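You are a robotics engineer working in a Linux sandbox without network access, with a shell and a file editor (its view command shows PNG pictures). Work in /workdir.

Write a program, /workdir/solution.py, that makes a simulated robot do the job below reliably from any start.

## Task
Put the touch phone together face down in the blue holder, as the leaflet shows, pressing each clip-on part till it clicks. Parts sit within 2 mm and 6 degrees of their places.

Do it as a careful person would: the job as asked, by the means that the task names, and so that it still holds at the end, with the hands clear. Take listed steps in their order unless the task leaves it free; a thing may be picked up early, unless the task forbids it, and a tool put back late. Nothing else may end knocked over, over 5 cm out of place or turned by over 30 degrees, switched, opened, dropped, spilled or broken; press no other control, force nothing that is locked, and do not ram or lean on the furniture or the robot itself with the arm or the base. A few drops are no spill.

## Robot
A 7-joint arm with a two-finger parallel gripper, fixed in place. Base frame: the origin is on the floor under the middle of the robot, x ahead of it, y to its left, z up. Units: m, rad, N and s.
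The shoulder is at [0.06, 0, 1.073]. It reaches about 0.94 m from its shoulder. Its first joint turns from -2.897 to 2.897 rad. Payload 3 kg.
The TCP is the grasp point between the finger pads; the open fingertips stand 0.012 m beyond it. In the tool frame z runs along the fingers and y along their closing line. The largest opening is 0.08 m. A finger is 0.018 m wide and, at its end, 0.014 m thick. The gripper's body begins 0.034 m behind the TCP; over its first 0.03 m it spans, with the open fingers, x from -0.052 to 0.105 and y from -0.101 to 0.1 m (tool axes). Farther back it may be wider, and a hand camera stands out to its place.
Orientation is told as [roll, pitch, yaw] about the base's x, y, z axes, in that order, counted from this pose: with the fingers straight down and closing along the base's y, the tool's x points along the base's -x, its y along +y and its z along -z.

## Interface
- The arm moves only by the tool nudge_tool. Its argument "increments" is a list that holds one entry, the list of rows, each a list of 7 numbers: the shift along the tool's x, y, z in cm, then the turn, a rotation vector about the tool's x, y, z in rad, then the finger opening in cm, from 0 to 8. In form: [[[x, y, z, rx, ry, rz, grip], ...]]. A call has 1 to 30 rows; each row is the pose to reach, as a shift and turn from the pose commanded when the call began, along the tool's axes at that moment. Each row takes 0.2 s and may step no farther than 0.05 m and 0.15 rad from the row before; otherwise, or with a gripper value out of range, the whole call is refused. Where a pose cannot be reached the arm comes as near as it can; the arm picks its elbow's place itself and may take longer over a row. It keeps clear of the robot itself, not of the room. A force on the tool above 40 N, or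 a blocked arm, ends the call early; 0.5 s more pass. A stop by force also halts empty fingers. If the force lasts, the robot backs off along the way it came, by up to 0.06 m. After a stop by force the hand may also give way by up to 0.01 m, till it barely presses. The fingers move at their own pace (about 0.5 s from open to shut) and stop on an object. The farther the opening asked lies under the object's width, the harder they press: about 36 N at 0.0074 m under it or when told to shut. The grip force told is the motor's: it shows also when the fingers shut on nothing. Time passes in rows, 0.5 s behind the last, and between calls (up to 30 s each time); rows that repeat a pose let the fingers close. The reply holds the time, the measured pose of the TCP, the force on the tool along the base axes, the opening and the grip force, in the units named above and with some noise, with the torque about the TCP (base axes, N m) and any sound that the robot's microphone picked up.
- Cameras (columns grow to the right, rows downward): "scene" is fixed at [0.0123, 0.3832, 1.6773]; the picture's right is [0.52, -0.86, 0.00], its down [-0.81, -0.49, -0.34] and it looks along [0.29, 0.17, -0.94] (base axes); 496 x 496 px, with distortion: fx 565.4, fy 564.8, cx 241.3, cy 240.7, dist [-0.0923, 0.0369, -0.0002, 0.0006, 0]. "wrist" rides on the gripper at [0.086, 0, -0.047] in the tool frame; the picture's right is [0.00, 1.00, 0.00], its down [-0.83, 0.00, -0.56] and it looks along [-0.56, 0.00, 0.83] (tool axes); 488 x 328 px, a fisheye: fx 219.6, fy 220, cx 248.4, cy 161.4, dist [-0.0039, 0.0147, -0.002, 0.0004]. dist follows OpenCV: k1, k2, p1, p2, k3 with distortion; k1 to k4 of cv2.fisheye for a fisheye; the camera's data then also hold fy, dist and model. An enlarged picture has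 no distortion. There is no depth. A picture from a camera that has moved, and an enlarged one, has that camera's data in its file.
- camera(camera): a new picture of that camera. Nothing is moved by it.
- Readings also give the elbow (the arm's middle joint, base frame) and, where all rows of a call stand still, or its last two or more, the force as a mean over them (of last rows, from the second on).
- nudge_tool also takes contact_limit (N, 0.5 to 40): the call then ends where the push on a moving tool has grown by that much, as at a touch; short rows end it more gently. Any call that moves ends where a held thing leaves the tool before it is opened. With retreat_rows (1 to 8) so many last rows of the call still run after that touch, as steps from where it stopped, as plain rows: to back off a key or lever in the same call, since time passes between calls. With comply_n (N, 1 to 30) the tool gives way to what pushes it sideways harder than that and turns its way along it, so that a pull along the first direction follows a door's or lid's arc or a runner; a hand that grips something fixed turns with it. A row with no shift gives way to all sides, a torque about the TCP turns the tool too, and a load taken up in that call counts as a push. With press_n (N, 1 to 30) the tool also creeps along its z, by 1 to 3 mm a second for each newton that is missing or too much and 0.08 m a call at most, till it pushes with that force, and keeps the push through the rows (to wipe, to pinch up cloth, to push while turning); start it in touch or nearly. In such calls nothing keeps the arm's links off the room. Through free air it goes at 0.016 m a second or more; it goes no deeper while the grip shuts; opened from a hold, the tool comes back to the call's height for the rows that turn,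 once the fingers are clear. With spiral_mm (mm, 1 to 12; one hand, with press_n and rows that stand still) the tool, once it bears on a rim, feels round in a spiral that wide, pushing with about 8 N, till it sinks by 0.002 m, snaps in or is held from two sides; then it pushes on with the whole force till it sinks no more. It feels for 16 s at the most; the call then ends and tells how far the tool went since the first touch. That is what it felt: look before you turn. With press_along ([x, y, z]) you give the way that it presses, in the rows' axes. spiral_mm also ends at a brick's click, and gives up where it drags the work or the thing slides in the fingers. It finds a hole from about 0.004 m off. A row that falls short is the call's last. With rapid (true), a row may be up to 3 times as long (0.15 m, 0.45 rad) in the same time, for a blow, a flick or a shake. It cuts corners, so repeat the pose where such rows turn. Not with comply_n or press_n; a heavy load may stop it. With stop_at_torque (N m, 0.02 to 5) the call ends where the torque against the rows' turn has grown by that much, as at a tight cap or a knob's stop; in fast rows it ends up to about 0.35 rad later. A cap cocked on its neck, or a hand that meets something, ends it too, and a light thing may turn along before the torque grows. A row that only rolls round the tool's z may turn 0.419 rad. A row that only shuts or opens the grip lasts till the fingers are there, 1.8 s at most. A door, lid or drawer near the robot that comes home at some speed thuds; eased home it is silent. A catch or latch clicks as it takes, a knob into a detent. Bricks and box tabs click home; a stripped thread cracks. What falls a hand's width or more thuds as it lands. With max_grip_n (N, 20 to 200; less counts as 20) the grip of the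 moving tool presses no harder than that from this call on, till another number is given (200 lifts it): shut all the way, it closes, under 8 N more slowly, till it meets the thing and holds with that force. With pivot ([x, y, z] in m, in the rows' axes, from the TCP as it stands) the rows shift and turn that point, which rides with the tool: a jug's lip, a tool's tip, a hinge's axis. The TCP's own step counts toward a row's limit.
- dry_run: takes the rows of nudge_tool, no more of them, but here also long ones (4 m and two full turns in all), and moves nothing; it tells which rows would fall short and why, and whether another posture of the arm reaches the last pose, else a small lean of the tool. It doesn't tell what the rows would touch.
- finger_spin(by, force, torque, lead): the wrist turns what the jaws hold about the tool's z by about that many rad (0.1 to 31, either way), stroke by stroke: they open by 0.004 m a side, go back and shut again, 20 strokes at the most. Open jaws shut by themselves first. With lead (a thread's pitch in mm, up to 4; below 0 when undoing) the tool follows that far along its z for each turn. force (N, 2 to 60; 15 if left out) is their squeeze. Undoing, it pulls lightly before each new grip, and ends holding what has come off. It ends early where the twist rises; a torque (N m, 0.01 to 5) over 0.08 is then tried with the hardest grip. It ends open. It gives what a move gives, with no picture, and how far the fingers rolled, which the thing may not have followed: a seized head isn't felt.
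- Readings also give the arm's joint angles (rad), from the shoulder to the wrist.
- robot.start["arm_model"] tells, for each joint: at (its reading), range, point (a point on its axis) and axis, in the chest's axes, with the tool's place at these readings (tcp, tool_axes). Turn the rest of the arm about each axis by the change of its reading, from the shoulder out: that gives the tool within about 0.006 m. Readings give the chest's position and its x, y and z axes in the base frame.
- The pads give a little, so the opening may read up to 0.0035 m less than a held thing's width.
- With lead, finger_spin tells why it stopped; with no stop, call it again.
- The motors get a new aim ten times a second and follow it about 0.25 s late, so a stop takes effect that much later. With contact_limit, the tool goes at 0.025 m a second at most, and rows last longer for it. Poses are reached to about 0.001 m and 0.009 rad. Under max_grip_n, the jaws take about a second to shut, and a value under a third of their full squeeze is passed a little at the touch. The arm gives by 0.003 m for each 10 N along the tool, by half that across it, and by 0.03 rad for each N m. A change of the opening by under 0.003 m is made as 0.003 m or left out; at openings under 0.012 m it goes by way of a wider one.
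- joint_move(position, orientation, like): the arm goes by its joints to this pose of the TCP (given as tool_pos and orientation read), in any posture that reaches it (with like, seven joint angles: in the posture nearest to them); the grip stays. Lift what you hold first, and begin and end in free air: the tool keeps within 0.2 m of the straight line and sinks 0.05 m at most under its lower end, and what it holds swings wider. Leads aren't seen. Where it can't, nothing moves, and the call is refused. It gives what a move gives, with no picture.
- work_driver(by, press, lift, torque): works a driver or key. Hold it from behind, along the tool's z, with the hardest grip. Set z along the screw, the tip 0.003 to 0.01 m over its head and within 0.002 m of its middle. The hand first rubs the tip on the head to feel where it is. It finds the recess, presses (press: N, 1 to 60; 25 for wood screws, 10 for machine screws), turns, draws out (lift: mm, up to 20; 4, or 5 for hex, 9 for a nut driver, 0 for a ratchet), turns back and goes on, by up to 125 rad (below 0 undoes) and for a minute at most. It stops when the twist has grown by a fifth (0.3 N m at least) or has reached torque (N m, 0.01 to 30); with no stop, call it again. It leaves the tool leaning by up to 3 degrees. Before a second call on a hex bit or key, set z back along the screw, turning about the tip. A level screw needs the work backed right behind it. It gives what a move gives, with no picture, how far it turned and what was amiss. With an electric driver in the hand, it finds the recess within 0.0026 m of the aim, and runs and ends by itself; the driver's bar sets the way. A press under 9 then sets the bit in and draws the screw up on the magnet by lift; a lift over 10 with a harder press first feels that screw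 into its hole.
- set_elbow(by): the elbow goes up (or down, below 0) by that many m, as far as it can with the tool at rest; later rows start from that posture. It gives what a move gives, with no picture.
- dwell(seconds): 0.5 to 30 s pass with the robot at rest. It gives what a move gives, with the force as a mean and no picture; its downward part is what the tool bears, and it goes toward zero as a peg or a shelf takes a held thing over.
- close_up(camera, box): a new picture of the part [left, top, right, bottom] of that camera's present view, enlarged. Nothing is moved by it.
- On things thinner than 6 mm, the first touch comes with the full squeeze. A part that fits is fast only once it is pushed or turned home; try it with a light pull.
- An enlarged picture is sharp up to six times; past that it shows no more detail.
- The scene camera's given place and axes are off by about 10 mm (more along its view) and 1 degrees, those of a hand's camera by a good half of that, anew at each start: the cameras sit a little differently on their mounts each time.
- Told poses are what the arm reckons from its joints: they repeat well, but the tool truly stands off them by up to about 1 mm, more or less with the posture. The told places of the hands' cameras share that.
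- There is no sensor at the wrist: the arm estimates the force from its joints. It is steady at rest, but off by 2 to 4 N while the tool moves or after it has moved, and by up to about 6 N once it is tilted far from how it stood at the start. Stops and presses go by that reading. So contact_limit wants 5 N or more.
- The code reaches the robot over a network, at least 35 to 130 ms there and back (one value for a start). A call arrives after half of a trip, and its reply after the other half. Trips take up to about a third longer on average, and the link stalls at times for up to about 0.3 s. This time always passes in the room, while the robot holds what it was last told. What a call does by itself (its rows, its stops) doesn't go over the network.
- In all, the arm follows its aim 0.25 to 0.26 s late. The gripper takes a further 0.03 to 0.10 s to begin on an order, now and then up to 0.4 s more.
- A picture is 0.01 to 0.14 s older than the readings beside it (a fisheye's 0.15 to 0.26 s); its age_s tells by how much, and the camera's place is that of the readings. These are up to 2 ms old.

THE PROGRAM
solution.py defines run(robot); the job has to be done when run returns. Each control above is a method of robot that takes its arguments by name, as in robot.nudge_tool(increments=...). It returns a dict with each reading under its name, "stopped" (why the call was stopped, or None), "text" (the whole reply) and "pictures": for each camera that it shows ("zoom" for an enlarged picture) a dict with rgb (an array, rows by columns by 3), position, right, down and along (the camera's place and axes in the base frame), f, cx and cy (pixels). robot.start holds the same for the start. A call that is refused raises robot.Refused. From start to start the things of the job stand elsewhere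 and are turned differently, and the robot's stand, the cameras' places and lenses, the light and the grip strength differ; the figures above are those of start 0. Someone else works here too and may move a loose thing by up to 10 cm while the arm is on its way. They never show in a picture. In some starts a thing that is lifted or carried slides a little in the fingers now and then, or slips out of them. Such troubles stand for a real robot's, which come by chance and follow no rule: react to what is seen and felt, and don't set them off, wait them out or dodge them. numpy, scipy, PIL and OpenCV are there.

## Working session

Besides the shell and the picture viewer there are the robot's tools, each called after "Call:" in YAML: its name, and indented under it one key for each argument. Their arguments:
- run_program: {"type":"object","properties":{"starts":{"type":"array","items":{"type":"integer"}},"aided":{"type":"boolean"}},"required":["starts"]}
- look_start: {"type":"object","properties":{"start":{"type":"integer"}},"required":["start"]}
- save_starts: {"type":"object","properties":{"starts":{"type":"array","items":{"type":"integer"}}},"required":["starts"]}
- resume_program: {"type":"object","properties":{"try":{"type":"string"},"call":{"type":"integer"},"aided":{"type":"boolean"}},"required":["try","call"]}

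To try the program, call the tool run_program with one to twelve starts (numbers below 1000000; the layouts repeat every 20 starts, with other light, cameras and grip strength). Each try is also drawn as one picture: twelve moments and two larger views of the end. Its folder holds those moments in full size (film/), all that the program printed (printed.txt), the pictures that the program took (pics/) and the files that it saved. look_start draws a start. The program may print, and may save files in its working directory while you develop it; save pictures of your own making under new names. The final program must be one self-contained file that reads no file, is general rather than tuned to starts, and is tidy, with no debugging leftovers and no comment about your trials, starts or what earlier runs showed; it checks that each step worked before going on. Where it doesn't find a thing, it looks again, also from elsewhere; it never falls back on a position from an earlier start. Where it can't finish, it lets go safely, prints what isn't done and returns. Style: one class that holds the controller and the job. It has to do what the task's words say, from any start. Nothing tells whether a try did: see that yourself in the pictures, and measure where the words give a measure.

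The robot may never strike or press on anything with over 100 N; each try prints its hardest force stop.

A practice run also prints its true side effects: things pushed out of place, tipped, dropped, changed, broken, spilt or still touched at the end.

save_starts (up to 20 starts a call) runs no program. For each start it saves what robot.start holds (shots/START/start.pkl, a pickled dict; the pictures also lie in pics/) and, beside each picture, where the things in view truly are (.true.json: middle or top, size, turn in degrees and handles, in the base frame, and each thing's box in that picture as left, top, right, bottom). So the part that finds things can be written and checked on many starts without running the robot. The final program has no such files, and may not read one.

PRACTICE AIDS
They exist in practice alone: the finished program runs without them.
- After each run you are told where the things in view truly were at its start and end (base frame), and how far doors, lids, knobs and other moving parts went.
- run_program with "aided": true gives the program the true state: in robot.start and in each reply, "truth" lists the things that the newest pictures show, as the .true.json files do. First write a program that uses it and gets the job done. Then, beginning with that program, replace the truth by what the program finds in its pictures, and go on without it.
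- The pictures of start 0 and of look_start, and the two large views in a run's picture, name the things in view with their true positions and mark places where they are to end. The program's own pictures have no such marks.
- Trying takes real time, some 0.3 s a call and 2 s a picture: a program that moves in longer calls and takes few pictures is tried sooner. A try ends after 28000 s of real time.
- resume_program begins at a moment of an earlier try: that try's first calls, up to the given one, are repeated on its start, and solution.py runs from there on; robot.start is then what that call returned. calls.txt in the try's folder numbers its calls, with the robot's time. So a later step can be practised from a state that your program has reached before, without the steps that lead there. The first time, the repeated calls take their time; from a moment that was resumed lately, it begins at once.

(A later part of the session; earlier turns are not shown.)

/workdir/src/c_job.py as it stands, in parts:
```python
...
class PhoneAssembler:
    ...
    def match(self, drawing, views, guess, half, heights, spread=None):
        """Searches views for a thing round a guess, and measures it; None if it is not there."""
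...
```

Call:
run_program:
  starts: [7,43,4,12,13,14,15,16,17,1,8,20]
  aided: true

```text
start 7: the program ran to its end; ended at 831 s after 545 calls; force stops 0; side effects: none; picture: runs/024_start7/film.png
truly, at the start (base frame, m): touch panel middle [0.005, 0.715, 0.76], turned -45.0 degrees; white display module middle [0.064, 0.774, 0.757], turned -45.0 degrees; earpiece middle [0.111, 0.652, 0.757], turned -51.0 degrees; home button middle [0.141, 0.615, 0.757], turned -51.0 degrees; main board middle [0.121, 0.83, 0.757], turned -45.0 degrees; ringer middle [0.145, 0.68, 0.758], turned -51.0 degrees; coin motor middle [0.175, 0.643, 0.758], turned -51.0 degrees; shield can middle [0.171, 0.578, 0.757], turned -51.0 degrees; square camera middle [0.202, 0.541, 0.76], turned -51.0 degrees; inner frame middle [0.291, 0.447, 0.759], turned -42.0 degrees; yellow sim card middle [0.205, 0.606, 0.756], turned -51.0 degrees; memory card middle [0.236, 0.568, 0.756], turned -51.0 degrees; teal battery middle [0.347, 0.51, 0.758], turned -42.0 degrees; rose gold cover middle [0.402, 0.571, 0.759], turned -42.0 degrees
truly, at the end (base frame, m): touch panel middle [0.245, 0.697, 0.762], turned -45.0 degrees; inner frame middle [0.245, 0.697, 0.766], turned -45.0 degrees; rose gold cover middle [0.245, 0.697, 0.771], turned -45.0 degrees; small parts rest middle [0.173, 0.61, 0.748], turned -51.0 degrees; panel rest middle [0.064, 0.774, 0.748], turned -45.0 degrees; frame rest middle [0.347, 0.51, 0.75], turned -42.0 degrees; leaflet middle [0.373, 0.826, 0.873], turned -45.0 degrees; green wide plug middle [0.499, 0.415, 0.744], turned -45.0 degrees; green charging lead middle [0.454, 0.334, 0.742]

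start 43: the program ran to its end; ended at 888 s after 582 calls; force stops 0; side effects: none; picture: runs/024_start43/film.png
truly, at the start (base frame, m): touch panel middle [0.026, 0.73, 0.76], turned -45.0 degrees; white display module middle [0.086, 0.79, 0.757], turned -45.0 degrees; earpiece middle [0.088, 0.643, 0.757], turned -45.0 degrees; home button middle [0.122, 0.609, 0.757], turned -45.0 degrees; main board middle [0.142, 0.846, 0.757], turned -45.0 degrees; ringer middle [0.12, 0.674, 0.758], turned -45.0 degrees; coin motor middle [0.153, 0.64, 0.758], turned -45.0 degrees; shield can middle [0.156, 0.575, 0.757], turned -45.0 degrees; square camera middle [0.19, 0.541, 0.76], turned -45.0 degrees; inner frame middle [0.278, 0.479, 0.759], turned -45.0 degrees; yellow sim card middle [0.187, 0.606, 0.756], turned -45.0 degrees; memory card middle [0.221, 0.572, 0.756], turned -45.0 degrees; teal battery middle [0.337, 0.538, 0.758], turned -45.0 degrees; rose gold cover middle [0.395, 0.596, 0.759], turned -45.0 degrees
truly, at the end (base frame, m): touch panel middle [0.244, 0.697, 0.762], turned -45.0 degrees; inner frame middle [0.244, 0.697, 0.766], turned -45.0 degrees; rose gold cover middle [0.244, 0.697, 0.771], turned -45.0 degrees; small parts rest middle [0.155, 0.607, 0.748], turned -45.0 degrees; frame rest middle [0.338, 0.539, 0.75], turned -45.0 degrees; panel rest middle [0.086, 0.79, 0.748], turned -45.0 degrees; leaflet middle [0.373, 0.826, 0.873], turned -45.0 degrees; green wide plug middle [0.499, 0.415, 0.744], turned -45.0 degrees

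start 4: the program ran to its end; ended at 846 s after 562 calls; force stops 0; side effects: none; picture: runs/024_start4/film.png
truly, at the start (base frame, m): touch panel middle [0.168, 0.66, 0.76], turned -45.0 degrees; white display module middle [0.227, 0.719, 0.757], turned -45.0 degrees; earpiece middle [0.23, 0.572, 0.757], turned -45.0 degrees; home button middle [0.264, 0.538, 0.757], turned -45.0 degrees; main board middle [0.284, 0.776, 0.757], turned -45.0 degrees; ringer middle [0.261, 0.603, 0.758], turned -45.0 degrees; coin motor middle [0.295, 0.569, 0.758], turned -45.0 degrees; shield can middle [0.298, 0.504, 0.757], turned -45.0 degrees; square camera middle [0.332, 0.47, 0.76], turned -45.0 degrees; inner frame middle [0.419, 0.408, 0.759], turned -45.0 degrees; yellow sim card middle [0.329, 0.535, 0.756], turned -45.0 degrees; memory card middle [0.363, 0.501, 0.756], turned -45.0 degrees; teal battery middle [0.479, 0.467, 0.758], turned -45.0 degrees; rose gold cover middle [0.537, 0.525, 0.759], turned -45.0 degrees
truly, at the end (base frame, m): touch panel middle [0.385, 0.627, 0.762], turned -45.0 degrees; inner frame middle [0.385, 0.627, 0.766], turned -45.0 degrees; rose gold cover middle [0.385, 0.627, 0.771], turned -45.0 degrees; small parts rest middle [0.296, 0.537, 0.748], turned -45.0 degrees; frame rest middle [0.479, 0.468, 0.75], turned -45.0 degrees; panel rest middle [0.227, 0.72, 0.748], turned -45.0 degrees; leaflet middle [0.515, 0.755, 0.873], turned -45.0 degrees; green wide plug middle [0.64, 0.345, 0.744], turned -45.0 degrees; green charging lead middle [0.595, 0.263, 0.742]

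start 12: the program ran to its end; ended at 855 s after 568 calls; force stops 0; side effects: none; picture: runs/024_start12/film.png
truly, at the start (base frame, m): touch panel middle [0.097, 0.73, 0.76], turned -45.0 degrees; white display module middle [0.156, 0.79, 0.757], turned -45.0 degrees; earpiece middle [0.159, 0.643, 0.757], turned -45.0 degrees; home button middle [0.193, 0.609, 0.757], turned -45.0 degrees; main board middle [0.213, 0.846, 0.757], turned -45.0 degrees; ringer middle [0.19, 0.674, 0.758], turned -45.0 degrees; coin motor middle [0.224, 0.64, 0.758], turned -45.0 degrees; shield can middle [0.227, 0.575, 0.757], turned -45.0 degrees; square camera middle [0.261, 0.541, 0.76], turned -45.0 degrees; inner frame middle [0.349, 0.479, 0.759], turned -45.0 degrees; yellow sim card middle [0.258, 0.606, 0.756], turned -45.0 degrees; memory card middle [0.292, 0.572, 0.756], turned -45.0 degrees; teal battery middle [0.408, 0.538, 0.758], turned -45.0 degrees; rose gold cover middle [0.466, 0.596, 0.759], turned -45.0 degrees
truly, at the end (base frame, m): touch panel middle [0.315, 0.697, 0.762], turned -45.0 degrees; inner frame middle [0.315, 0.697, 0.766], turned -45.0 degrees; rose gold cover middle [0.315, 0.697, 0.771], turned -44.0 degrees; small parts rest middle [0.226, 0.607, 0.748], turned -45.0 degrees; frame rest middle [0.407, 0.538, 0.75], turned -45.0 degrees; panel rest middle [0.156, 0.79, 0.748], turned -45.0 degrees; leaflet middle [0.435, 0.838, 0.873], turned -45.0 degrees; green wide plug middle [0.57, 0.415, 0.744], turned -45.0 degrees

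start 13: the program ran to its end; ended at 845 s after 560 calls; force stops 0; side effects: none; picture: runs/024_start13/film.png
truly, at the start (base frame, m): touch panel middle [0.062, 0.695, 0.76], turned -45.0 degrees; white display module middle [0.121, 0.754, 0.757], turned -45.0 degrees; earpiece middle [0.141, 0.609, 0.757], turned -43.0 degrees; home button middle [0.176, 0.576, 0.757], turned -43.0 degrees; main board middle [0.177, 0.811, 0.757], turned -45.0 degrees; ringer middle [0.172, 0.641, 0.758], turned -43.0 degrees; coin motor middle [0.207, 0.608, 0.758], turned -43.0 degrees; shield can middle [0.211, 0.543, 0.757], turned -43.0 degrees; square camera middle [0.246, 0.51, 0.76], turned -43.0 degrees; inner frame middle [0.321, 0.412, 0.759], turned -43.0 degrees; yellow sim card middle [0.241, 0.575, 0.756], turned -43.0 degrees; memory card middle [0.276, 0.542, 0.756], turned -43.0 degrees; teal battery middle [0.378, 0.474, 0.758], turned -43.0 degrees; rose gold cover middle [0.434, 0.534, 0.759], turned -43.0 degrees
truly, at the end (base frame, m): touch panel middle [0.28, 0.661, 0.762], turned -45.0 degrees; inner frame middle [0.28, 0.661, 0.766], turned -45.0 degrees; rose gold cover middle [0.28, 0.661, 0.771], turned -45.0 degrees; small parts rest middle [0.209, 0.576, 0.748], turned -43.0 degrees; panel rest middle [0.122, 0.754, 0.748], turned -45.0 degrees; frame rest middle [0.378, 0.473, 0.75], turned -43.0 degrees; leaflet middle [0.409, 0.79, 0.873], turned -45.0 degrees; green wide plug middle [0.534, 0.38, 0.744], turned -45.0 degrees; green charging lead middle [0.489, 0.298, 0.742]

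start 14: the program ran to its end; ended at 837 s after 563 calls; force stops 0; side effects: none; picture: runs/024_start14/film.png
truly, at the start (base frame, m): touch panel middle [0.168, 0.73, 0.76], turned -45.0 degrees; white display module middle [0.227, 0.79, 0.757], turned -45.0 degrees; earpiece middle [0.228, 0.627, 0.757], turned -45.0 degrees; home button middle [0.262, 0.594, 0.757], turned -45.0 degrees; main board middle [0.284, 0.846, 0.757], turned -45.0 degrees; ringer middle [0.259, 0.659, 0.758], turned -45.0 degrees; coin motor middle [0.293, 0.625, 0.758], turned -45.0 degrees; shield can middle [0.297, 0.56, 0.757], turned -45.0 degrees; square camera middle [0.331, 0.526, 0.76], turned -45.0 degrees; inner frame middle [0.426, 0.457, 0.759], turned -49.0 degrees; yellow sim card middle [0.328, 0.591, 0.756], turned -45.0 degrees; memory card middle [0.362, 0.557, 0.756], turned -45.0 degrees; teal battery middle [0.49, 0.512, 0.758], turned -49.0 degrees; rose gold cover middle [0.552, 0.565, 0.759], turned -49.0 degrees; green charging lead middle [0.595, 0.334, 0.742]; frame rest middle [0.49, 0.512, 0.75], turned -49.0 degrees
truly, at the end (base frame, m): touch panel middle [0.386, 0.697, 0.762], turned -45.0 degrees; inner frame middle [0.386, 0.697, 0.766], turned -45.0 degrees; rose gold cover middle [0.386, 0.697, 0.771], turned -45.0 degrees; small parts rest middle [0.295, 0.592, 0.748], turned -45.0 degrees; panel rest middle [0.228, 0.79, 0.748], turned -45.0 degrees; frame rest middle [0.491, 0.512, 0.75], turned -49.0 degrees; leaflet middle [0.515, 0.826, 0.873], turned -45.0 degrees; green wide plug middle [0.64, 0.415, 0.744], turned -45.0 degrees; green charging lead middle [0.595, 0.334, 0.742]

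start 15: the program ran to its end; ended at 813 s after 541 calls; force stops 0; side effects: none; picture: runs/024_start15/film.png
truly, at the start (base frame, m): touch panel middle [0.168, 0.589, 0.76], turned -45.0 degrees; white display module middle [0.227, 0.648, 0.757], turned -45.0 degrees; earpiece middle [0.227, 0.471, 0.757], turned -41.0 degrees; home button middle [0.263, 0.44, 0.757], turned -41.0 degrees; main board middle [0.284, 0.705, 0.757], turned -45.0 degrees; ringer middle [0.256, 0.505, 0.758], turned -41.0 degrees; shield can middle [0.3, 0.409, 0.757], turned -41.0 degrees; square camera middle [0.336, 0.377, 0.76], turned -41.0 degrees; inner frame middle [0.449, 0.299, 0.759], turned -41.0 degrees; yellow sim card middle [0.328, 0.442, 0.756], turned -41.0 degrees; memory card middle [0.365, 0.411, 0.756], turned -41.0 degrees; teal battery middle [0.504, 0.363, 0.758], turned -41.0 degrees; rose gold cover middle [0.558, 0.425, 0.759], turned -41.0 degrees; small parts rest middle [0.296, 0.441, 0.748], turned -41.0 degrees; panel rest middle [0.227, 0.648, 0.748], turned -45.0 degrees; frame rest middle [0.504, 0.363, 0.75], turned -41.0 degrees
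truly, at the end (base frame, m): touch panel middle [0.386, 0.556, 0.762], turned -45.0 degrees; inner frame middle [0.386, 0.556, 0.766], turned -45.0 degrees; rose gold cover middle [0.386, 0.556, 0.771], turned -45.0 degrees; small parts rest middle [0.296, 0.441, 0.748], turned -41.0 degrees; panel rest middle [0.228, 0.648, 0.748], turned -45.0 degrees; frame rest middle [0.504, 0.363, 0.75], turned -41.0 degrees; leaflet middle [0.521, 0.682, 0.873], turned -45.0 degrees; green charging lead middle [0.595, 0.192, 0.742]

start 16: the program ran to its end; ended at 826 s after 530 calls; force stops 0; side effects: none; picture: runs/024_start16/film.png
truly, at the start (base frame, m): touch panel middle [0.132, 0.624, 0.76], turned -45.0 degrees; white display module middle [0.192, 0.684, 0.757], turned -45.0 degrees; earpiece middle [0.194, 0.537, 0.757], turned -45.0 degrees; home button middle [0.228, 0.503, 0.757], turned -45.0 degrees; main board middle [0.248, 0.74, 0.757], turned -45.0 degrees; ringer middle [0.226, 0.568, 0.758], turned -45.0 degrees; coin motor middle [0.26, 0.534, 0.758], turned -45.0 degrees; shield can middle [0.262, 0.469, 0.757], turned -45.0 degrees; square camera middle [0.296, 0.435, 0.76], turned -45.0 degrees; inner frame middle [0.379, 0.348, 0.759], turned -44.0 degrees; yellow sim card middle [0.293, 0.5, 0.756], turned -45.0 degrees; memory card middle [0.327, 0.466, 0.756], turned -45.0 degrees; teal battery middle [0.437, 0.408, 0.758], turned -44.0 degrees; rose gold cover middle [0.494, 0.467, 0.759], turned -44.0 degrees; frame rest middle [0.437, 0.408, 0.75], turned -44.0 degrees; green charging lead middle [0.56, 0.228, 0.742]
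truly, at the end (base frame, m): touch panel middle [0.351, 0.592, 0.762], turned -45.0 degrees; inner frame middle [0.351, 0.592, 0.766], turned -45.0 degrees; rose gold cover middle [0.351, 0.592, 0.771], turned -45.0 degrees; small parts rest middle [0.261, 0.501, 0.748], turned -45.0 degrees; panel rest middle [0.192, 0.684, 0.748], turned -45.0 degrees; frame rest middle [0.437, 0.408, 0.75], turned -44.0 degrees; leaflet middle [0.479, 0.72, 0.873], turned -45.0 degrees; green wide plug middle [0.605, 0.309, 0.744], turned -45.0 degrees; green charging lead middle [0.56, 0.228, 0.742]

start 17: the program ran to its end; ended at 861 s after 568 calls; force stops 0; side effects: none; picture: runs/024_start17/film.png
truly, at the start (base frame, m): touch panel middle [0.585, 0.498, 0.76], turned -90.0 degrees; white display module middle [0.669, 0.498, 0.757], turned -90.0 degrees; earpiece middle [0.567, 0.392, 0.757], turned -90.0 degrees; home button middle [0.567, 0.344, 0.757], turned -90.0 degrees; main board middle [0.749, 0.498, 0.757], turned -90.0 degrees; ringer middle [0.611, 0.392, 0.758], turned -90.0 degrees; coin motor middle [0.611, 0.344, 0.758], turned -90.0 degrees; shield can middle [0.567, 0.296, 0.757], turned -90.0 degrees; square camera middle [0.567, 0.248, 0.76], turned -90.0 degrees; inner frame middle [0.566, 0.128, 0.759], turned -88.0 degrees; yellow sim card middle [0.611, 0.296, 0.756], turned -90.0 degrees; memory card middle [0.611, 0.248, 0.756], turned -90.0 degrees; teal battery middle [0.65, 0.131, 0.758], turned -88.0 degrees; rose gold cover middle [0.732, 0.133, 0.759], turned -88.0 degrees; frame rest middle [0.65, 0.131, 0.75], turned -88.0 degrees; small parts rest middle [0.589, 0.32, 0.748], turned -90.0 degrees
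truly, at the end (base frame, m): touch panel middle [0.716, 0.32, 0.762], turned -90.0 degrees; inner frame middle [0.715, 0.32, 0.766], turned -90.0 degrees; rose gold cover middle [0.715, 0.32, 0.771], turned -90.0 degrees; small parts rest middle [0.589, 0.32, 0.748], turned -90.0 degrees; panel rest middle [0.669, 0.497, 0.748], turned -90.0 degrees; frame rest middle [0.649, 0.13, 0.75], turned -89.0 degrees; leaflet middle [0.902, 0.349, 0.873], turned -90.0 degrees; green wide plug middle [0.696, -0.059, 0.744], turned -90.0 degrees; green charging lead middle [0.607, -0.085, 0.742]

start 1: the program ran to its end; ended at 850 s after 544 calls; force stops 1, the hardest at 40 N; side effects: none; picture: runs/024_start1/film.png
truly, at the start (base frame, m): touch panel middle [0.585, 0.348, 0.76], turned -90.0 degrees; white display module middle [0.669, 0.348, 0.757], turned -90.0 degrees; earpiece middle [0.554, 0.234, 0.757], turned -89.0 degrees; home button middle [0.554, 0.186, 0.757], turned -89.0 degrees; main board middle [0.749, 0.348, 0.757], turned -90.0 degrees; ringer middle [0.598, 0.234, 0.758], turned -89.0 degrees; shield can middle [0.555, 0.138, 0.757], turned -89.0 degrees; square camera middle [0.556, 0.09, 0.76], turned -89.0 degrees; inner frame middle [0.567, -0.038, 0.759], turned -89.0 degrees; yellow sim card middle [0.599, 0.138, 0.756], turned -89.0 degrees; memory card middle [0.6, 0.09, 0.756], turned -89.0 degrees; teal battery middle [0.651, -0.038, 0.758], turned -89.0 degrees; rose gold cover middle [0.733, -0.037, 0.759], turned -89.0 degrees; green charging lead middle [0.607, -0.235, 0.742]; red charging lead middle [0.607, -0.345, 0.742]; green wide plug middle [0.696, -0.209, 0.744], turned -90.0 degrees
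truly, at the end (base frame, m): touch panel middle [0.716, 0.17, 0.762], turned -90.0 degrees; inner frame middle [0.716, 0.17, 0.766], turned -90.0 degrees; rose gold cover middle [0.716, 0.17, 0.771], turned -90.0 degrees; small parts rest middle [0.577, 0.163, 0.748], turned -89.0 degrees; panel rest middle [0.669, 0.347, 0.748], turned -90.0 degrees; frame rest middle [0.65, -0.038, 0.75], turned -89.0 degrees; leaflet middle [0.9, 0.154, 0.873], turned -90.0 degrees; green wide plug middle [0.696, -0.209, 0.744], turned -90.0 degrees; green charging lead middle [0.607, -0.235, 0.742]

start 8: the program ran to its end; ended at 851 s after 545 calls; force stops 0; side effects: none; picture: runs/024_start8/film.png
truly, at the start (base frame, m): touch panel middle [0.132, 0.695, 0.76], turned -45.0 degrees; white display module middle [0.192, 0.754, 0.757], turned -45.0 degrees; earpiece middle [0.207, 0.607, 0.757], turned -49.0 degrees; home button middle [0.238, 0.57, 0.757], turned -49.0 degrees; main board middle [0.248, 0.811, 0.757], turned -45.0 degrees; ringer middle [0.24, 0.635, 0.758], turned -49.0 degrees; coin motor middle [0.271, 0.599, 0.758], turned -49.0 degrees; shield can middle [0.269, 0.534, 0.757], turned -49.0 degrees; square camera middle [0.3, 0.497, 0.76], turned -49.0 degrees; inner frame middle [0.402, 0.401, 0.759], turned -46.0 degrees; yellow sim card middle [0.303, 0.563, 0.756], turned -49.0 degrees; memory card middle [0.334, 0.526, 0.756], turned -49.0 degrees; teal battery middle [0.462, 0.459, 0.758], turned -46.0 degrees; rose gold cover middle [0.521, 0.517, 0.759], turned -46.0 degrees; small parts rest middle [0.27, 0.566, 0.748], turned -49.0 degrees; frame rest middle [0.462, 0.459, 0.75], turned -46.0 degrees
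truly, at the end (base frame, m): touch panel middle [0.351, 0.661, 0.762], turned -45.0 degrees; inner frame middle [0.351, 0.661, 0.766], turned -45.0 degrees; rose gold cover middle [0.351, 0.661, 0.771], turned -45.0 degrees; small parts rest middle [0.27, 0.566, 0.748], turned -49.0 degrees; panel rest middle [0.192, 0.755, 0.748], turned -45.0 degrees; frame rest middle [0.462, 0.459, 0.75], turned -46.0 degrees; leaflet middle [0.479, 0.79, 0.873], turned -45.0 degrees; green wide plug middle [0.605, 0.38, 0.744], turned -45.0 degrees; green charging lead middle [0.56, 0.298, 0.742]

start 20: the program ran to its end; ended at 829 s after 545 calls; force stops 0; side effects: none; picture: runs/024_start20/film.png
truly, at the start (base frame, m): touch panel middle [0.132, 0.695, 0.76], turned -45.0 degrees; white display module middle [0.192, 0.754, 0.757], turned -45.0 degrees; earpiece middle [0.194, 0.607, 0.757], turned -45.0 degrees; home button middle [0.228, 0.573, 0.757], turned -45.0 degrees; main board middle [0.248, 0.811, 0.757], turned -45.0 degrees; ringer middle [0.226, 0.639, 0.758], turned -45.0 degrees; coin motor middle [0.26, 0.605, 0.758], turned -45.0 degrees; shield can middle [0.262, 0.54, 0.757], turned -45.0 degrees; square camera middle [0.296, 0.506, 0.76], turned -45.0 degrees; inner frame middle [0.384, 0.443, 0.759], turned -45.0 degrees; yellow sim card middle [0.293, 0.571, 0.756], turned -45.0 degrees; memory card middle [0.327, 0.537, 0.756], turned -45.0 degrees; teal battery middle [0.443, 0.503, 0.758], turned -45.0 degrees; rose gold cover middle [0.501, 0.561, 0.759], turned -45.0 degrees
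truly, at the end (base frame, m): touch panel middle [0.351, 0.661, 0.762], turned -45.0 degrees; inner frame middle [0.351, 0.661, 0.766], turned -46.0 degrees; rose gold cover middle [0.351, 0.661, 0.771], turned -45.0 degrees; small parts rest middle [0.261, 0.572, 0.748], turned -45.0 degrees; frame rest middle [0.444, 0.503, 0.75], turned -45.0 degrees; panel rest middle [0.192, 0.755, 0.748], turned -45.0 degrees; leaflet middle [0.479, 0.79, 0.873], turned -45.0 degrees
```

```bash
cd /workdir; cp src/c_job.py src/c_job_v5.bak; cp src/b_vision.py src/b_vision_v5.bak; grep -E "TROUBLE|COAXED|REPLY|SHORT|touched|FAILED|DETOUR|MOVED" runs/024_start*/out.txt | grep -v "heard: snap" | cut -c9-190; for d in runs/024_start*; do echo -n "$(basename $d) $(grep -c 'heard: snap' $d/out.txt) $(tail -1 $d/out.txt | cut -c1-20); "; done; grep -B12 -A3 "REPLY.*stopped" runs/024_start1/out.txt | cut -c1-170
```

```text
_start1/out.txt:c165 MOVED panel rest [669. 348. 748. -90.] [645. 348. 748. -90.]
_start1/out.txt:c485 MOVED frame rest [651. -38. 750. -89.] [642. -38. 750. -89.]
_start1/out.txt:c531 MOVED panel rest [645. 348. 748. -90.] [669. 347. 748. -90.]
_start1/out.txt:c541 MOVED frame rest [642. -38. 750. -89.] [650. -38. 750. -89.]
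_start12/out.txt:c86 MOVED main board [213. 846. 757. -45.] [201. 835. 757. -45.]
_start12/out.txt:c86 MOVED panel rest [156. 790. 748. -45.] [145. 778. 748. -45.]
_start12/out.txt:c198 MOVED panel rest [145. 778. 748. -45.] [ 87. 720. 748. -45.]
_start12/out.txt:c368 COAXED coin motor [-0.39 -0.09  0.37  0.    0.   -0.68] [-0.8, -0.4, 1.9]
_start12/out.txt:c508 MOVED frame rest [408. 538. 750. -45.] [389. 520. 750. -45.]
_start12/out.txt:c555 MOVED panel rest [ 87. 720. 748. -45.] [156. 791. 748. -45.]
_start12/out.txt:c565 MOVED frame rest [389. 520. 750. -45.] [407. 538. 750. -45.]
_start13/out.txt:c173 MOVED panel rest [121. 754. 748. -45.] [ 87. 720. 748. -45.]
_start13/out.txt:c277 MOVED touch panel [280. 662. 764. -45.] [280. 662. 761. -45.]
_start13/out.txt:c398 COAXED memory card [-0.06  0.08  0.37  0.    7.   -0.59] [0.6, 0.3, -0.6]
_start13/out.txt:c407 COAXED memory card [-0.33  0.05  0.09 -3.   -0.    2.41] [0.6, 0.9, -1.3]
_start13/out.txt:c415 COAXED memory card [ 0.26  0.54 -0.35  4.   -2.    0.42] [0.2, -0.4, 0.1]
_start13/out.txt:c502 MOVED frame rest [378. 474. 750. -43.] [371. 467. 750. -43.]
_start13/out.txt:c547 MOVED panel rest [ 87. 720. 748. -45.] [122. 754. 748. -45.]
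_start13/out.txt:c557 MOVED frame rest [371. 467. 750. -43.] [378. 473. 750. -43.]
_start14/out.txt:c85 MOVED main board [284. 846. 757. -45.] [262. 824. 757. -45.]
_start14/out.txt:c85 MOVED panel rest [227. 790. 748. -45.] [206. 768. 748. -45.]
_start14/out.txt:c193 MOVED panel rest [206. 768. 748. -45.] [150. 712. 748. -45.]
_start14/out.txt:c298 MOVED touch panel [386. 697. 764. -45.] [386. 698. 761. -45.]
_start14/out.txt:c503 MOVED frame rest [490. 512. 750. -49.] [480. 501. 750. -49.]
_start14/out.txt:c539 MOVED inner frame [386. 697. 768. -45.] [386. 698. 765. -45.]
_start14/out.txt:c550 MOVED panel rest [150. 712. 748. -45.] [228. 790. 748. -45.]
_start14/out.txt:c560 MOVED frame rest [480. 501. 750. -49.] [491. 512. 750. -49.]
_start15/out.txt:c170 MOVED panel rest [227. 648. 748. -45.] [211. 631. 748. -45.]
_start15/out.txt:c485 MOVED frame rest [504. 363. 750. -41.] [490. 349. 750. -41.]
_start15/out.txt:c528 MOVED panel rest [211. 631. 748. -45.] [228. 648. 748. -45.]
_start15/out.txt:c538 MOVED frame rest [490. 349. 750. -41.] [504. 363. 750. -41.]
_start16/out.txt:c176 MOVED panel rest [192. 684. 748. -45.] [175. 667. 748. -45.]
_start16/out.txt:c527 MOVED panel rest [175. 667. 748. -45.] [192. 684. 748. -45.]
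_start17/out.txt:c192 MOVED panel rest [669. 498. 748. -90.] [583. 498. 748. -90.]
_start17/out.txt:c297 MOVED touch panel [716. 320. 764. -90.] [716. 320. 761. -90.]
_start17/out.txt:c365 COAXED coin motor [0.18 1.75 2.46 2.   4.   1.91] [1.7, 0.2, 1.6]
_start17/out.txt:c511 MOVED frame rest [650. 131. 750. -88.] [642. 130. 750. -89.]
_start17/out.txt:c555 MOVED panel rest [583. 498. 748. -90.] [669. 497. 748. -90.]
_start17/out.txt:c565 MOVED frame rest [642. 130. 750. -89.] [649. 130. 750. -89.]
_start20/out.txt:c174 MOVED panel rest [192. 754. 748. -45.] [149. 712. 748. -45.]
_start20/out.txt:c468 MOVED ringer [318. 694. 771. -46.] [318. 695. 768. -46.]
_start20/out.txt:c488 MOVED frame rest [443. 503. 750. -45.] [425. 484. 750. -45.]
_start20/out.txt:c532 MOVED panel rest [149. 712. 748. -45.] [192. 755. 748. -45.]
_start20/out.txt:c542 MOVED frame rest [425. 484. 750. -45.] [444. 503. 750. -45.]
_start4/out.txt:c129 COAXED home button [-0.4   0.5   1.69 -0.    2.    3.91] [-0.3, -1.5, 4.0]
_start4/out.txt:c137 COAXED home button [-0.59 -0.61  1.55  2.99  7.    2.9 ] [0.9, -2.5, 6.4]
_start4/out.txt:c187 MOVED panel rest [227. 719. 748. -45.] [205. 698. 748. -45.]
_start4/out.txt:c481 MOVED ringer [353. 658. 771. -44.] [353. 659. 768. -45.]
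_start4/out.txt:c502 MOVED frame rest [479. 467. 750. -45.] [460. 449. 750. -45.]
_start4/out.txt:c549 MOVED panel rest [205. 698. 748. -45.] [227. 720. 748. -45.]
_start4/out.txt:c559 MOVED frame rest [460. 449. 750. -45.] [479. 468. 750. -45.]
_start43/out.txt:c1 DETOUR
_start43/out.txt:c86 MOVED main board [142. 846. 757. -45.] [136. 841. 757. -45.]
_start43/out.txt:c86 MOVED panel rest [ 86. 790. 748. -45.] [ 79. 784. 748. -45.]
_start43/out.txt:c153 COAXED home button [ 0.16  0.75  1.87  5.    0.99 -3.57] [-0.4, 0.1, 2.4]
_start43/out.txt:c161 COAXED home button [-0.36  0.42  1.53  0.99  4.    4.43] [0.8, 1.6, 3.7]
_start43/out.txt:c209 MOVED panel rest [ 79. 784. 748. -45.] [ 21. 727. 748. -45.]
_start43/out.txt:c521 MOVED frame rest [337. 538. 750. -45.] [319. 520. 750. -45.]
_start43/out.txt:c569 MOVED panel rest [ 21. 727. 748. -45.] [ 86. 791. 748. -45.]
_start43/out.txt:c579 MOVED frame rest [319. 520. 750. -45.] [338. 539. 750. -45.]
_start7/out.txt:c1 DETOUR
_start7/out.txt:c165 MOVED panel rest [ 64. 774. 748. -45.] [ 17. 727. 748. -45.]
_start7/out.txt:c484 MOVED frame rest [347. 510. 750. -42.] [338. 501. 750. -42.]
_start7/out.txt:c532 MOVED panel rest [ 17. 727. 748. -45.] [ 64. 774. 748. -45.]
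_start7/out.txt:c542 MOVED frame rest [338. 501. 750. -42.] [347. 510. 750. -42.]
_start8/out.txt:c167 MOVED panel rest [192. 754. 748. -45.] [149. 712. 748. -45.]
_start8/out.txt:c272 MOVED touch panel [351. 661. 764. -45.] [351. 662. 761. -45.]
_start8/out.txt:c487 MOVED frame rest [462. 459. 750. -46.] [456. 453. 750. -46.]
_start8/out.txt:c532 MOVED panel rest [149. 712. 748. -45.] [191. 755. 748. -45.]
_start8/out.txt:c542 MOVED frame rest [456. 453. 750. -46.] [462. 459. 750. -46.]
024_start1 7 c544 DONE; 024_start12 7 c568 DONE; 024_start13 7 c560 DONE; 024_start14 7 c563 DONE; 024_start15 7 c541 DONE; 024_start16 7 c530 DONE; 024_start17 7 c568 DONE; 024_start20 7 c545 DONE; 024_start4 7 c562 DONE; 024_start43 7 c582 DONE; 024_start7 7 c545 DONE; 024_start8 7 c545 DONE; c262 lowered shield can False [-0.15 -0.15  1.83 -0.49  2.24  0.01] -0.0089 [1.3, -1.4, 0.0]
c263 truth-in-hand [-0.78  0.41  3.2 ]
c263 hold shield can 0.0000 v94
c267 drift [ 0.19  0.16 -0.04 -0.37  0.24  0.05]
c269 drift [ 0.08  0.37  0.36 -0.31  0.14  0.27]
c269 match shield can 0.82 [-0.34 -0.37  0.79 -0.22 -0.04 -1.44] q=0.98 w=0.96 fit#31 v95
c269 seated shield can [-0.34 -0.37  0.79 -0.22 -0.04 -1.44] 0.79
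c271 settle [0.03 0.13 0.22 4.   0.   1.19]
c272 press shield can 0.42 [-3.3 -0.5  6.4] False
c273 press shield can 0.22 [-2.9 -0.7  9.6] False
c274 press shield can -0.0775 [-4.4 -1.5 15.1] False
c275 press shield can -0.0771 [-4.2 -1.4 19.6] False
c276 REPLY ['heard: snap', 'stopped in row 5: the force on the tool passed its limit at ']
c276 press shield can -0.48 [-2.   0.   4.1] True
c277 ===== inner frame
c279 drift [-0.33 -0.11 -0.31 -1.    0.52 -1.23]
```

```bash
cd /workdir && grep "^c276 " runs/024_start1/replies.txt | cut -c1-900; echo; grep -h " press " runs/024_start*/out.txt | awk '{n=$3" "$4; c[n]++} END{for(k in c) print k, c[k]}' | head -0; python3 - <<'E'
import re,glob,collections,numpy as np
R=collections.defaultdict(list)
for f in sorted(glob.glob('runs/024_*/out.txt')+glob.glob('runs/013_*/out.txt')):
    last=0
    for l in open(f):
        m=re.match(r'c\d+ press ([a-z ]+) (\S+) \[([^\]]*)\] (\w+)',l)
        if m:
            fz=float(m.group(3).split()[2])
            if m.group(4)=='True': R[m.group(1)].append((round(last),round(fz))); last=0
            else: last=fz
for k,v in R.items(): print(k,sorted(v))
E
grep -B8 -A22 TROUBLE runs/013_start11/out.txt | grep -v drift | cut -c1-170
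```

```text
c276 nudge_tool 5 [ 0.02  0.05  0.3  -0.   -0.    0.    0.  ] {} STOP= stopped in row 5: the force on the tool passed its limit at 40 N (the readings are from after the stop); the commanded pose is now the measured one | clock: 433.7 | tool_pos: [0.7164, 0.1726, 0.7777] | orientation: [-0.01, 0.0, 1.565] | ft_force: [-0.3, -1.8, 4.0] | mean force: [-3.57, -3.32, 22.95] | ft_torque: [0.21, -0.04, -0.16] | grip_width: 0.0 | grip_force: 0.3 | joint angles: [0.119, 0.813, 0.152, 1.662, -0.183, 0.67, -1.197] | joints allow a turn about the tool's z of: [3.84, -2.793] | heard: snap | stops so far: 1, the hardest at 40 N | stopped in row 5: the force on the tool passed its limit at 40 N (the readings are from after the stop); the commanded pose is now the measured one

camera [(4, 7), (4, 8), (5, 8), (5, 8), (5, 10), (6, 8), (6, 9), (7, 8), (9, 12), (9, 13), (9, 14), (9, 14), (9, 14), (9, 14), (9, 14), (9, 15), (10, 14), (10, 14), (10, 16)]
shield can [(8, 13), (8, 24), (9, 13), (10, 13), (10, 14), (13, 17), (14, 14), (14, 17), (14, 18), (14, 19), (14, 19), (14, 21), (15, 16), (15, 19), (15, 20), (15, 20), (19, 22), (20, 4), (20, 25)]
inner frame [(14, 20), (16, 17), (16, 20), (18, 24), (19, 23), (19, 23), (19, 23), (19, 25), (19, 26), (20, 22), (20, 23), (20, 23), (20, 23), (20, 23), (20, 23), (20, 24), (20, 25), (21, 22), (21, 24)]
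memory card [(0, 2), (0, 3), (0, 3), (0, 3), (0, 3), (0, 3), (0, 3), (0, 3), (0, 4), (0, 4), (0, 4), (0, 4), (0, 4), (0, 4), (0, 4), (0, 4), (0, 4), (0, 5), (0, 6)]
sim card [(0, 2), (0, 3), (0, 3), (0, 3), (0, 3), (0, 3), (0, 4), (0, 4), (0, 4), (0, 4), (0, 4), (0, 4), (0, 4), (0, 5), (0, 5), (0, 5), (0, 6), (0, 6), (0, 6)]
battery [(4, 8), (5, 8), (5, 10), (8, 14), (8, 14), (9, 14), (9, 14), (9, 15), (10, 12), (10, 14), (10, 14), (10, 14), (10, 14), (10, 15), (11, 13), (13, 20), (15, 18), (15, 20), (15, 21)]
back cover [(9, 12), (9, 14), (10, 14), (10, 15), (14, 18), (14, 18), (14, 19), (14, 19), (14, 19), (14, 20), (15, 18), (15, 18), (15, 19), (15, 20), (19, 22), (19, 23), (19, 24), (20, 24), (20, 24)]
c48 match touch panel 0.79 [ 0.63 -1.53 -0.12  0.52  2.84  0.48] q=0.94 w=0.92 fit#2 v19
c50 settle [ 0.28  0.8   0.34 -0.54  4.16  3.5 ]
c51 settle [-0.19  0.08 -0.46  4.5   2.15 -5.51]
c52 settle [-0.05  0.22 -0.26  4.49  2.15 -3.51]
c53 gripped touch panel 0.0570 19.10 [-2.1, 0.0, 1.6] [-0.02  0.    0.66]
c54 truth-in-hand [-0.25  0.38  4.5 ]
c54 held touch panel 0.0570 [ 0.13 -0.07  0.14 -0.6  -1.72  3.99] q=0.83 w=0.69 fit#3 v22
c57 REPLY ['stopped in row 7: the held thing left the tool; the commande']
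c57 TROUBLE the arm was stopped on its way: stopped in row 7: the held thing left the tool; the commanded pose is now the measured one [-94.28 -69.03  25.42   2.    -1.  
c62 candidates 0.67[-110.42  -77.98  -14.     37.85] 0.42[ -69.92  -88.48  -14.   1438.32] 0.41[  -62.42   -73.48    -2.   -1514.02]
c68 match touch panel 0.60 [  1.39  -2.59  -8.29 -54.88  85.55  41.95] q=0.33 w=0.24 fit#4 v24
c74 match touch panel 0.28 [   1.78    7.14    2.94 -192.02 -124.88  107.93] q=0.15 w=0.13 fit#5 v27
c76 candidates 0.63[-110.42  -79.48  -14.     75.7 ] 0.44[-113.42  -28.48  -14.     37.85]
c82 match touch panel 0.72 [  1.77  -0.65  -3.22  13.45 210.36  -8.57] q=0.95 w=0.88 fit#6 v31
c84 settle [ 0.31  0.64 -0.48 -1.05 -4.39  1.55]
c85 settle [-0.01  0.09  0.17 -1.05 -4.39  1.55]
c86 gripped touch panel 0.0570 19.00 [-1.9, 0.6, -0.6] [0.04 0.   0.23]
c87 truth-in-hand [-0.27 -0.39  4.18]
c87 held touch panel 0.0570 [ 0.19 -0.06 -0.02 -0.76  5.03 -0.85] q=0.80 w=0.61 fit#7 v34
c91 truth-in-hand [ 0.37 -0.24  4.  ]
```

```bash
cd /workdir && grep -l "left the tool" runs/*/out.txt runs/*/replies.txt 2>/dev/null; cat > ev.sh <<'E'
#!/bin/bash
# events of a run: ./ev.sh 024
cd /workdir; grep -E "TROUBLE|COAXED|REPLY|SHORT|touched|FAILED|DETOUR|MOVED|DROP" runs/$1_start*/out.txt | grep -vE "REPLY \['heard: snap'\]|MOVED (panel rest|frame rest|touch panel|inner frame|ringer|main board)" | sed 's/runs.[0-9]*_start//; s/.out.txt//' | cut -c1-${2:-150}
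for d in runs/$1_start*; do echo -n "$(basename $d | cut -c10-):$(grep -c 'heard: snap' $d/out.txt):$(tail -1 $d/out.txt | cut -c1-11); "; done; echo
E
chmod +x ev.sh
```

```text
runs/007_start16/out.txt
runs/009_start5/out.txt
runs/012_start3/out.txt
runs/012_start5/out.txt
runs/012_start6/out.txt
runs/013_start11/out.txt
runs/012_start3/replies.txt
runs/012_start5/replies.txt
runs/012_start6/replies.txt
runs/013_start11/replies.txt
```

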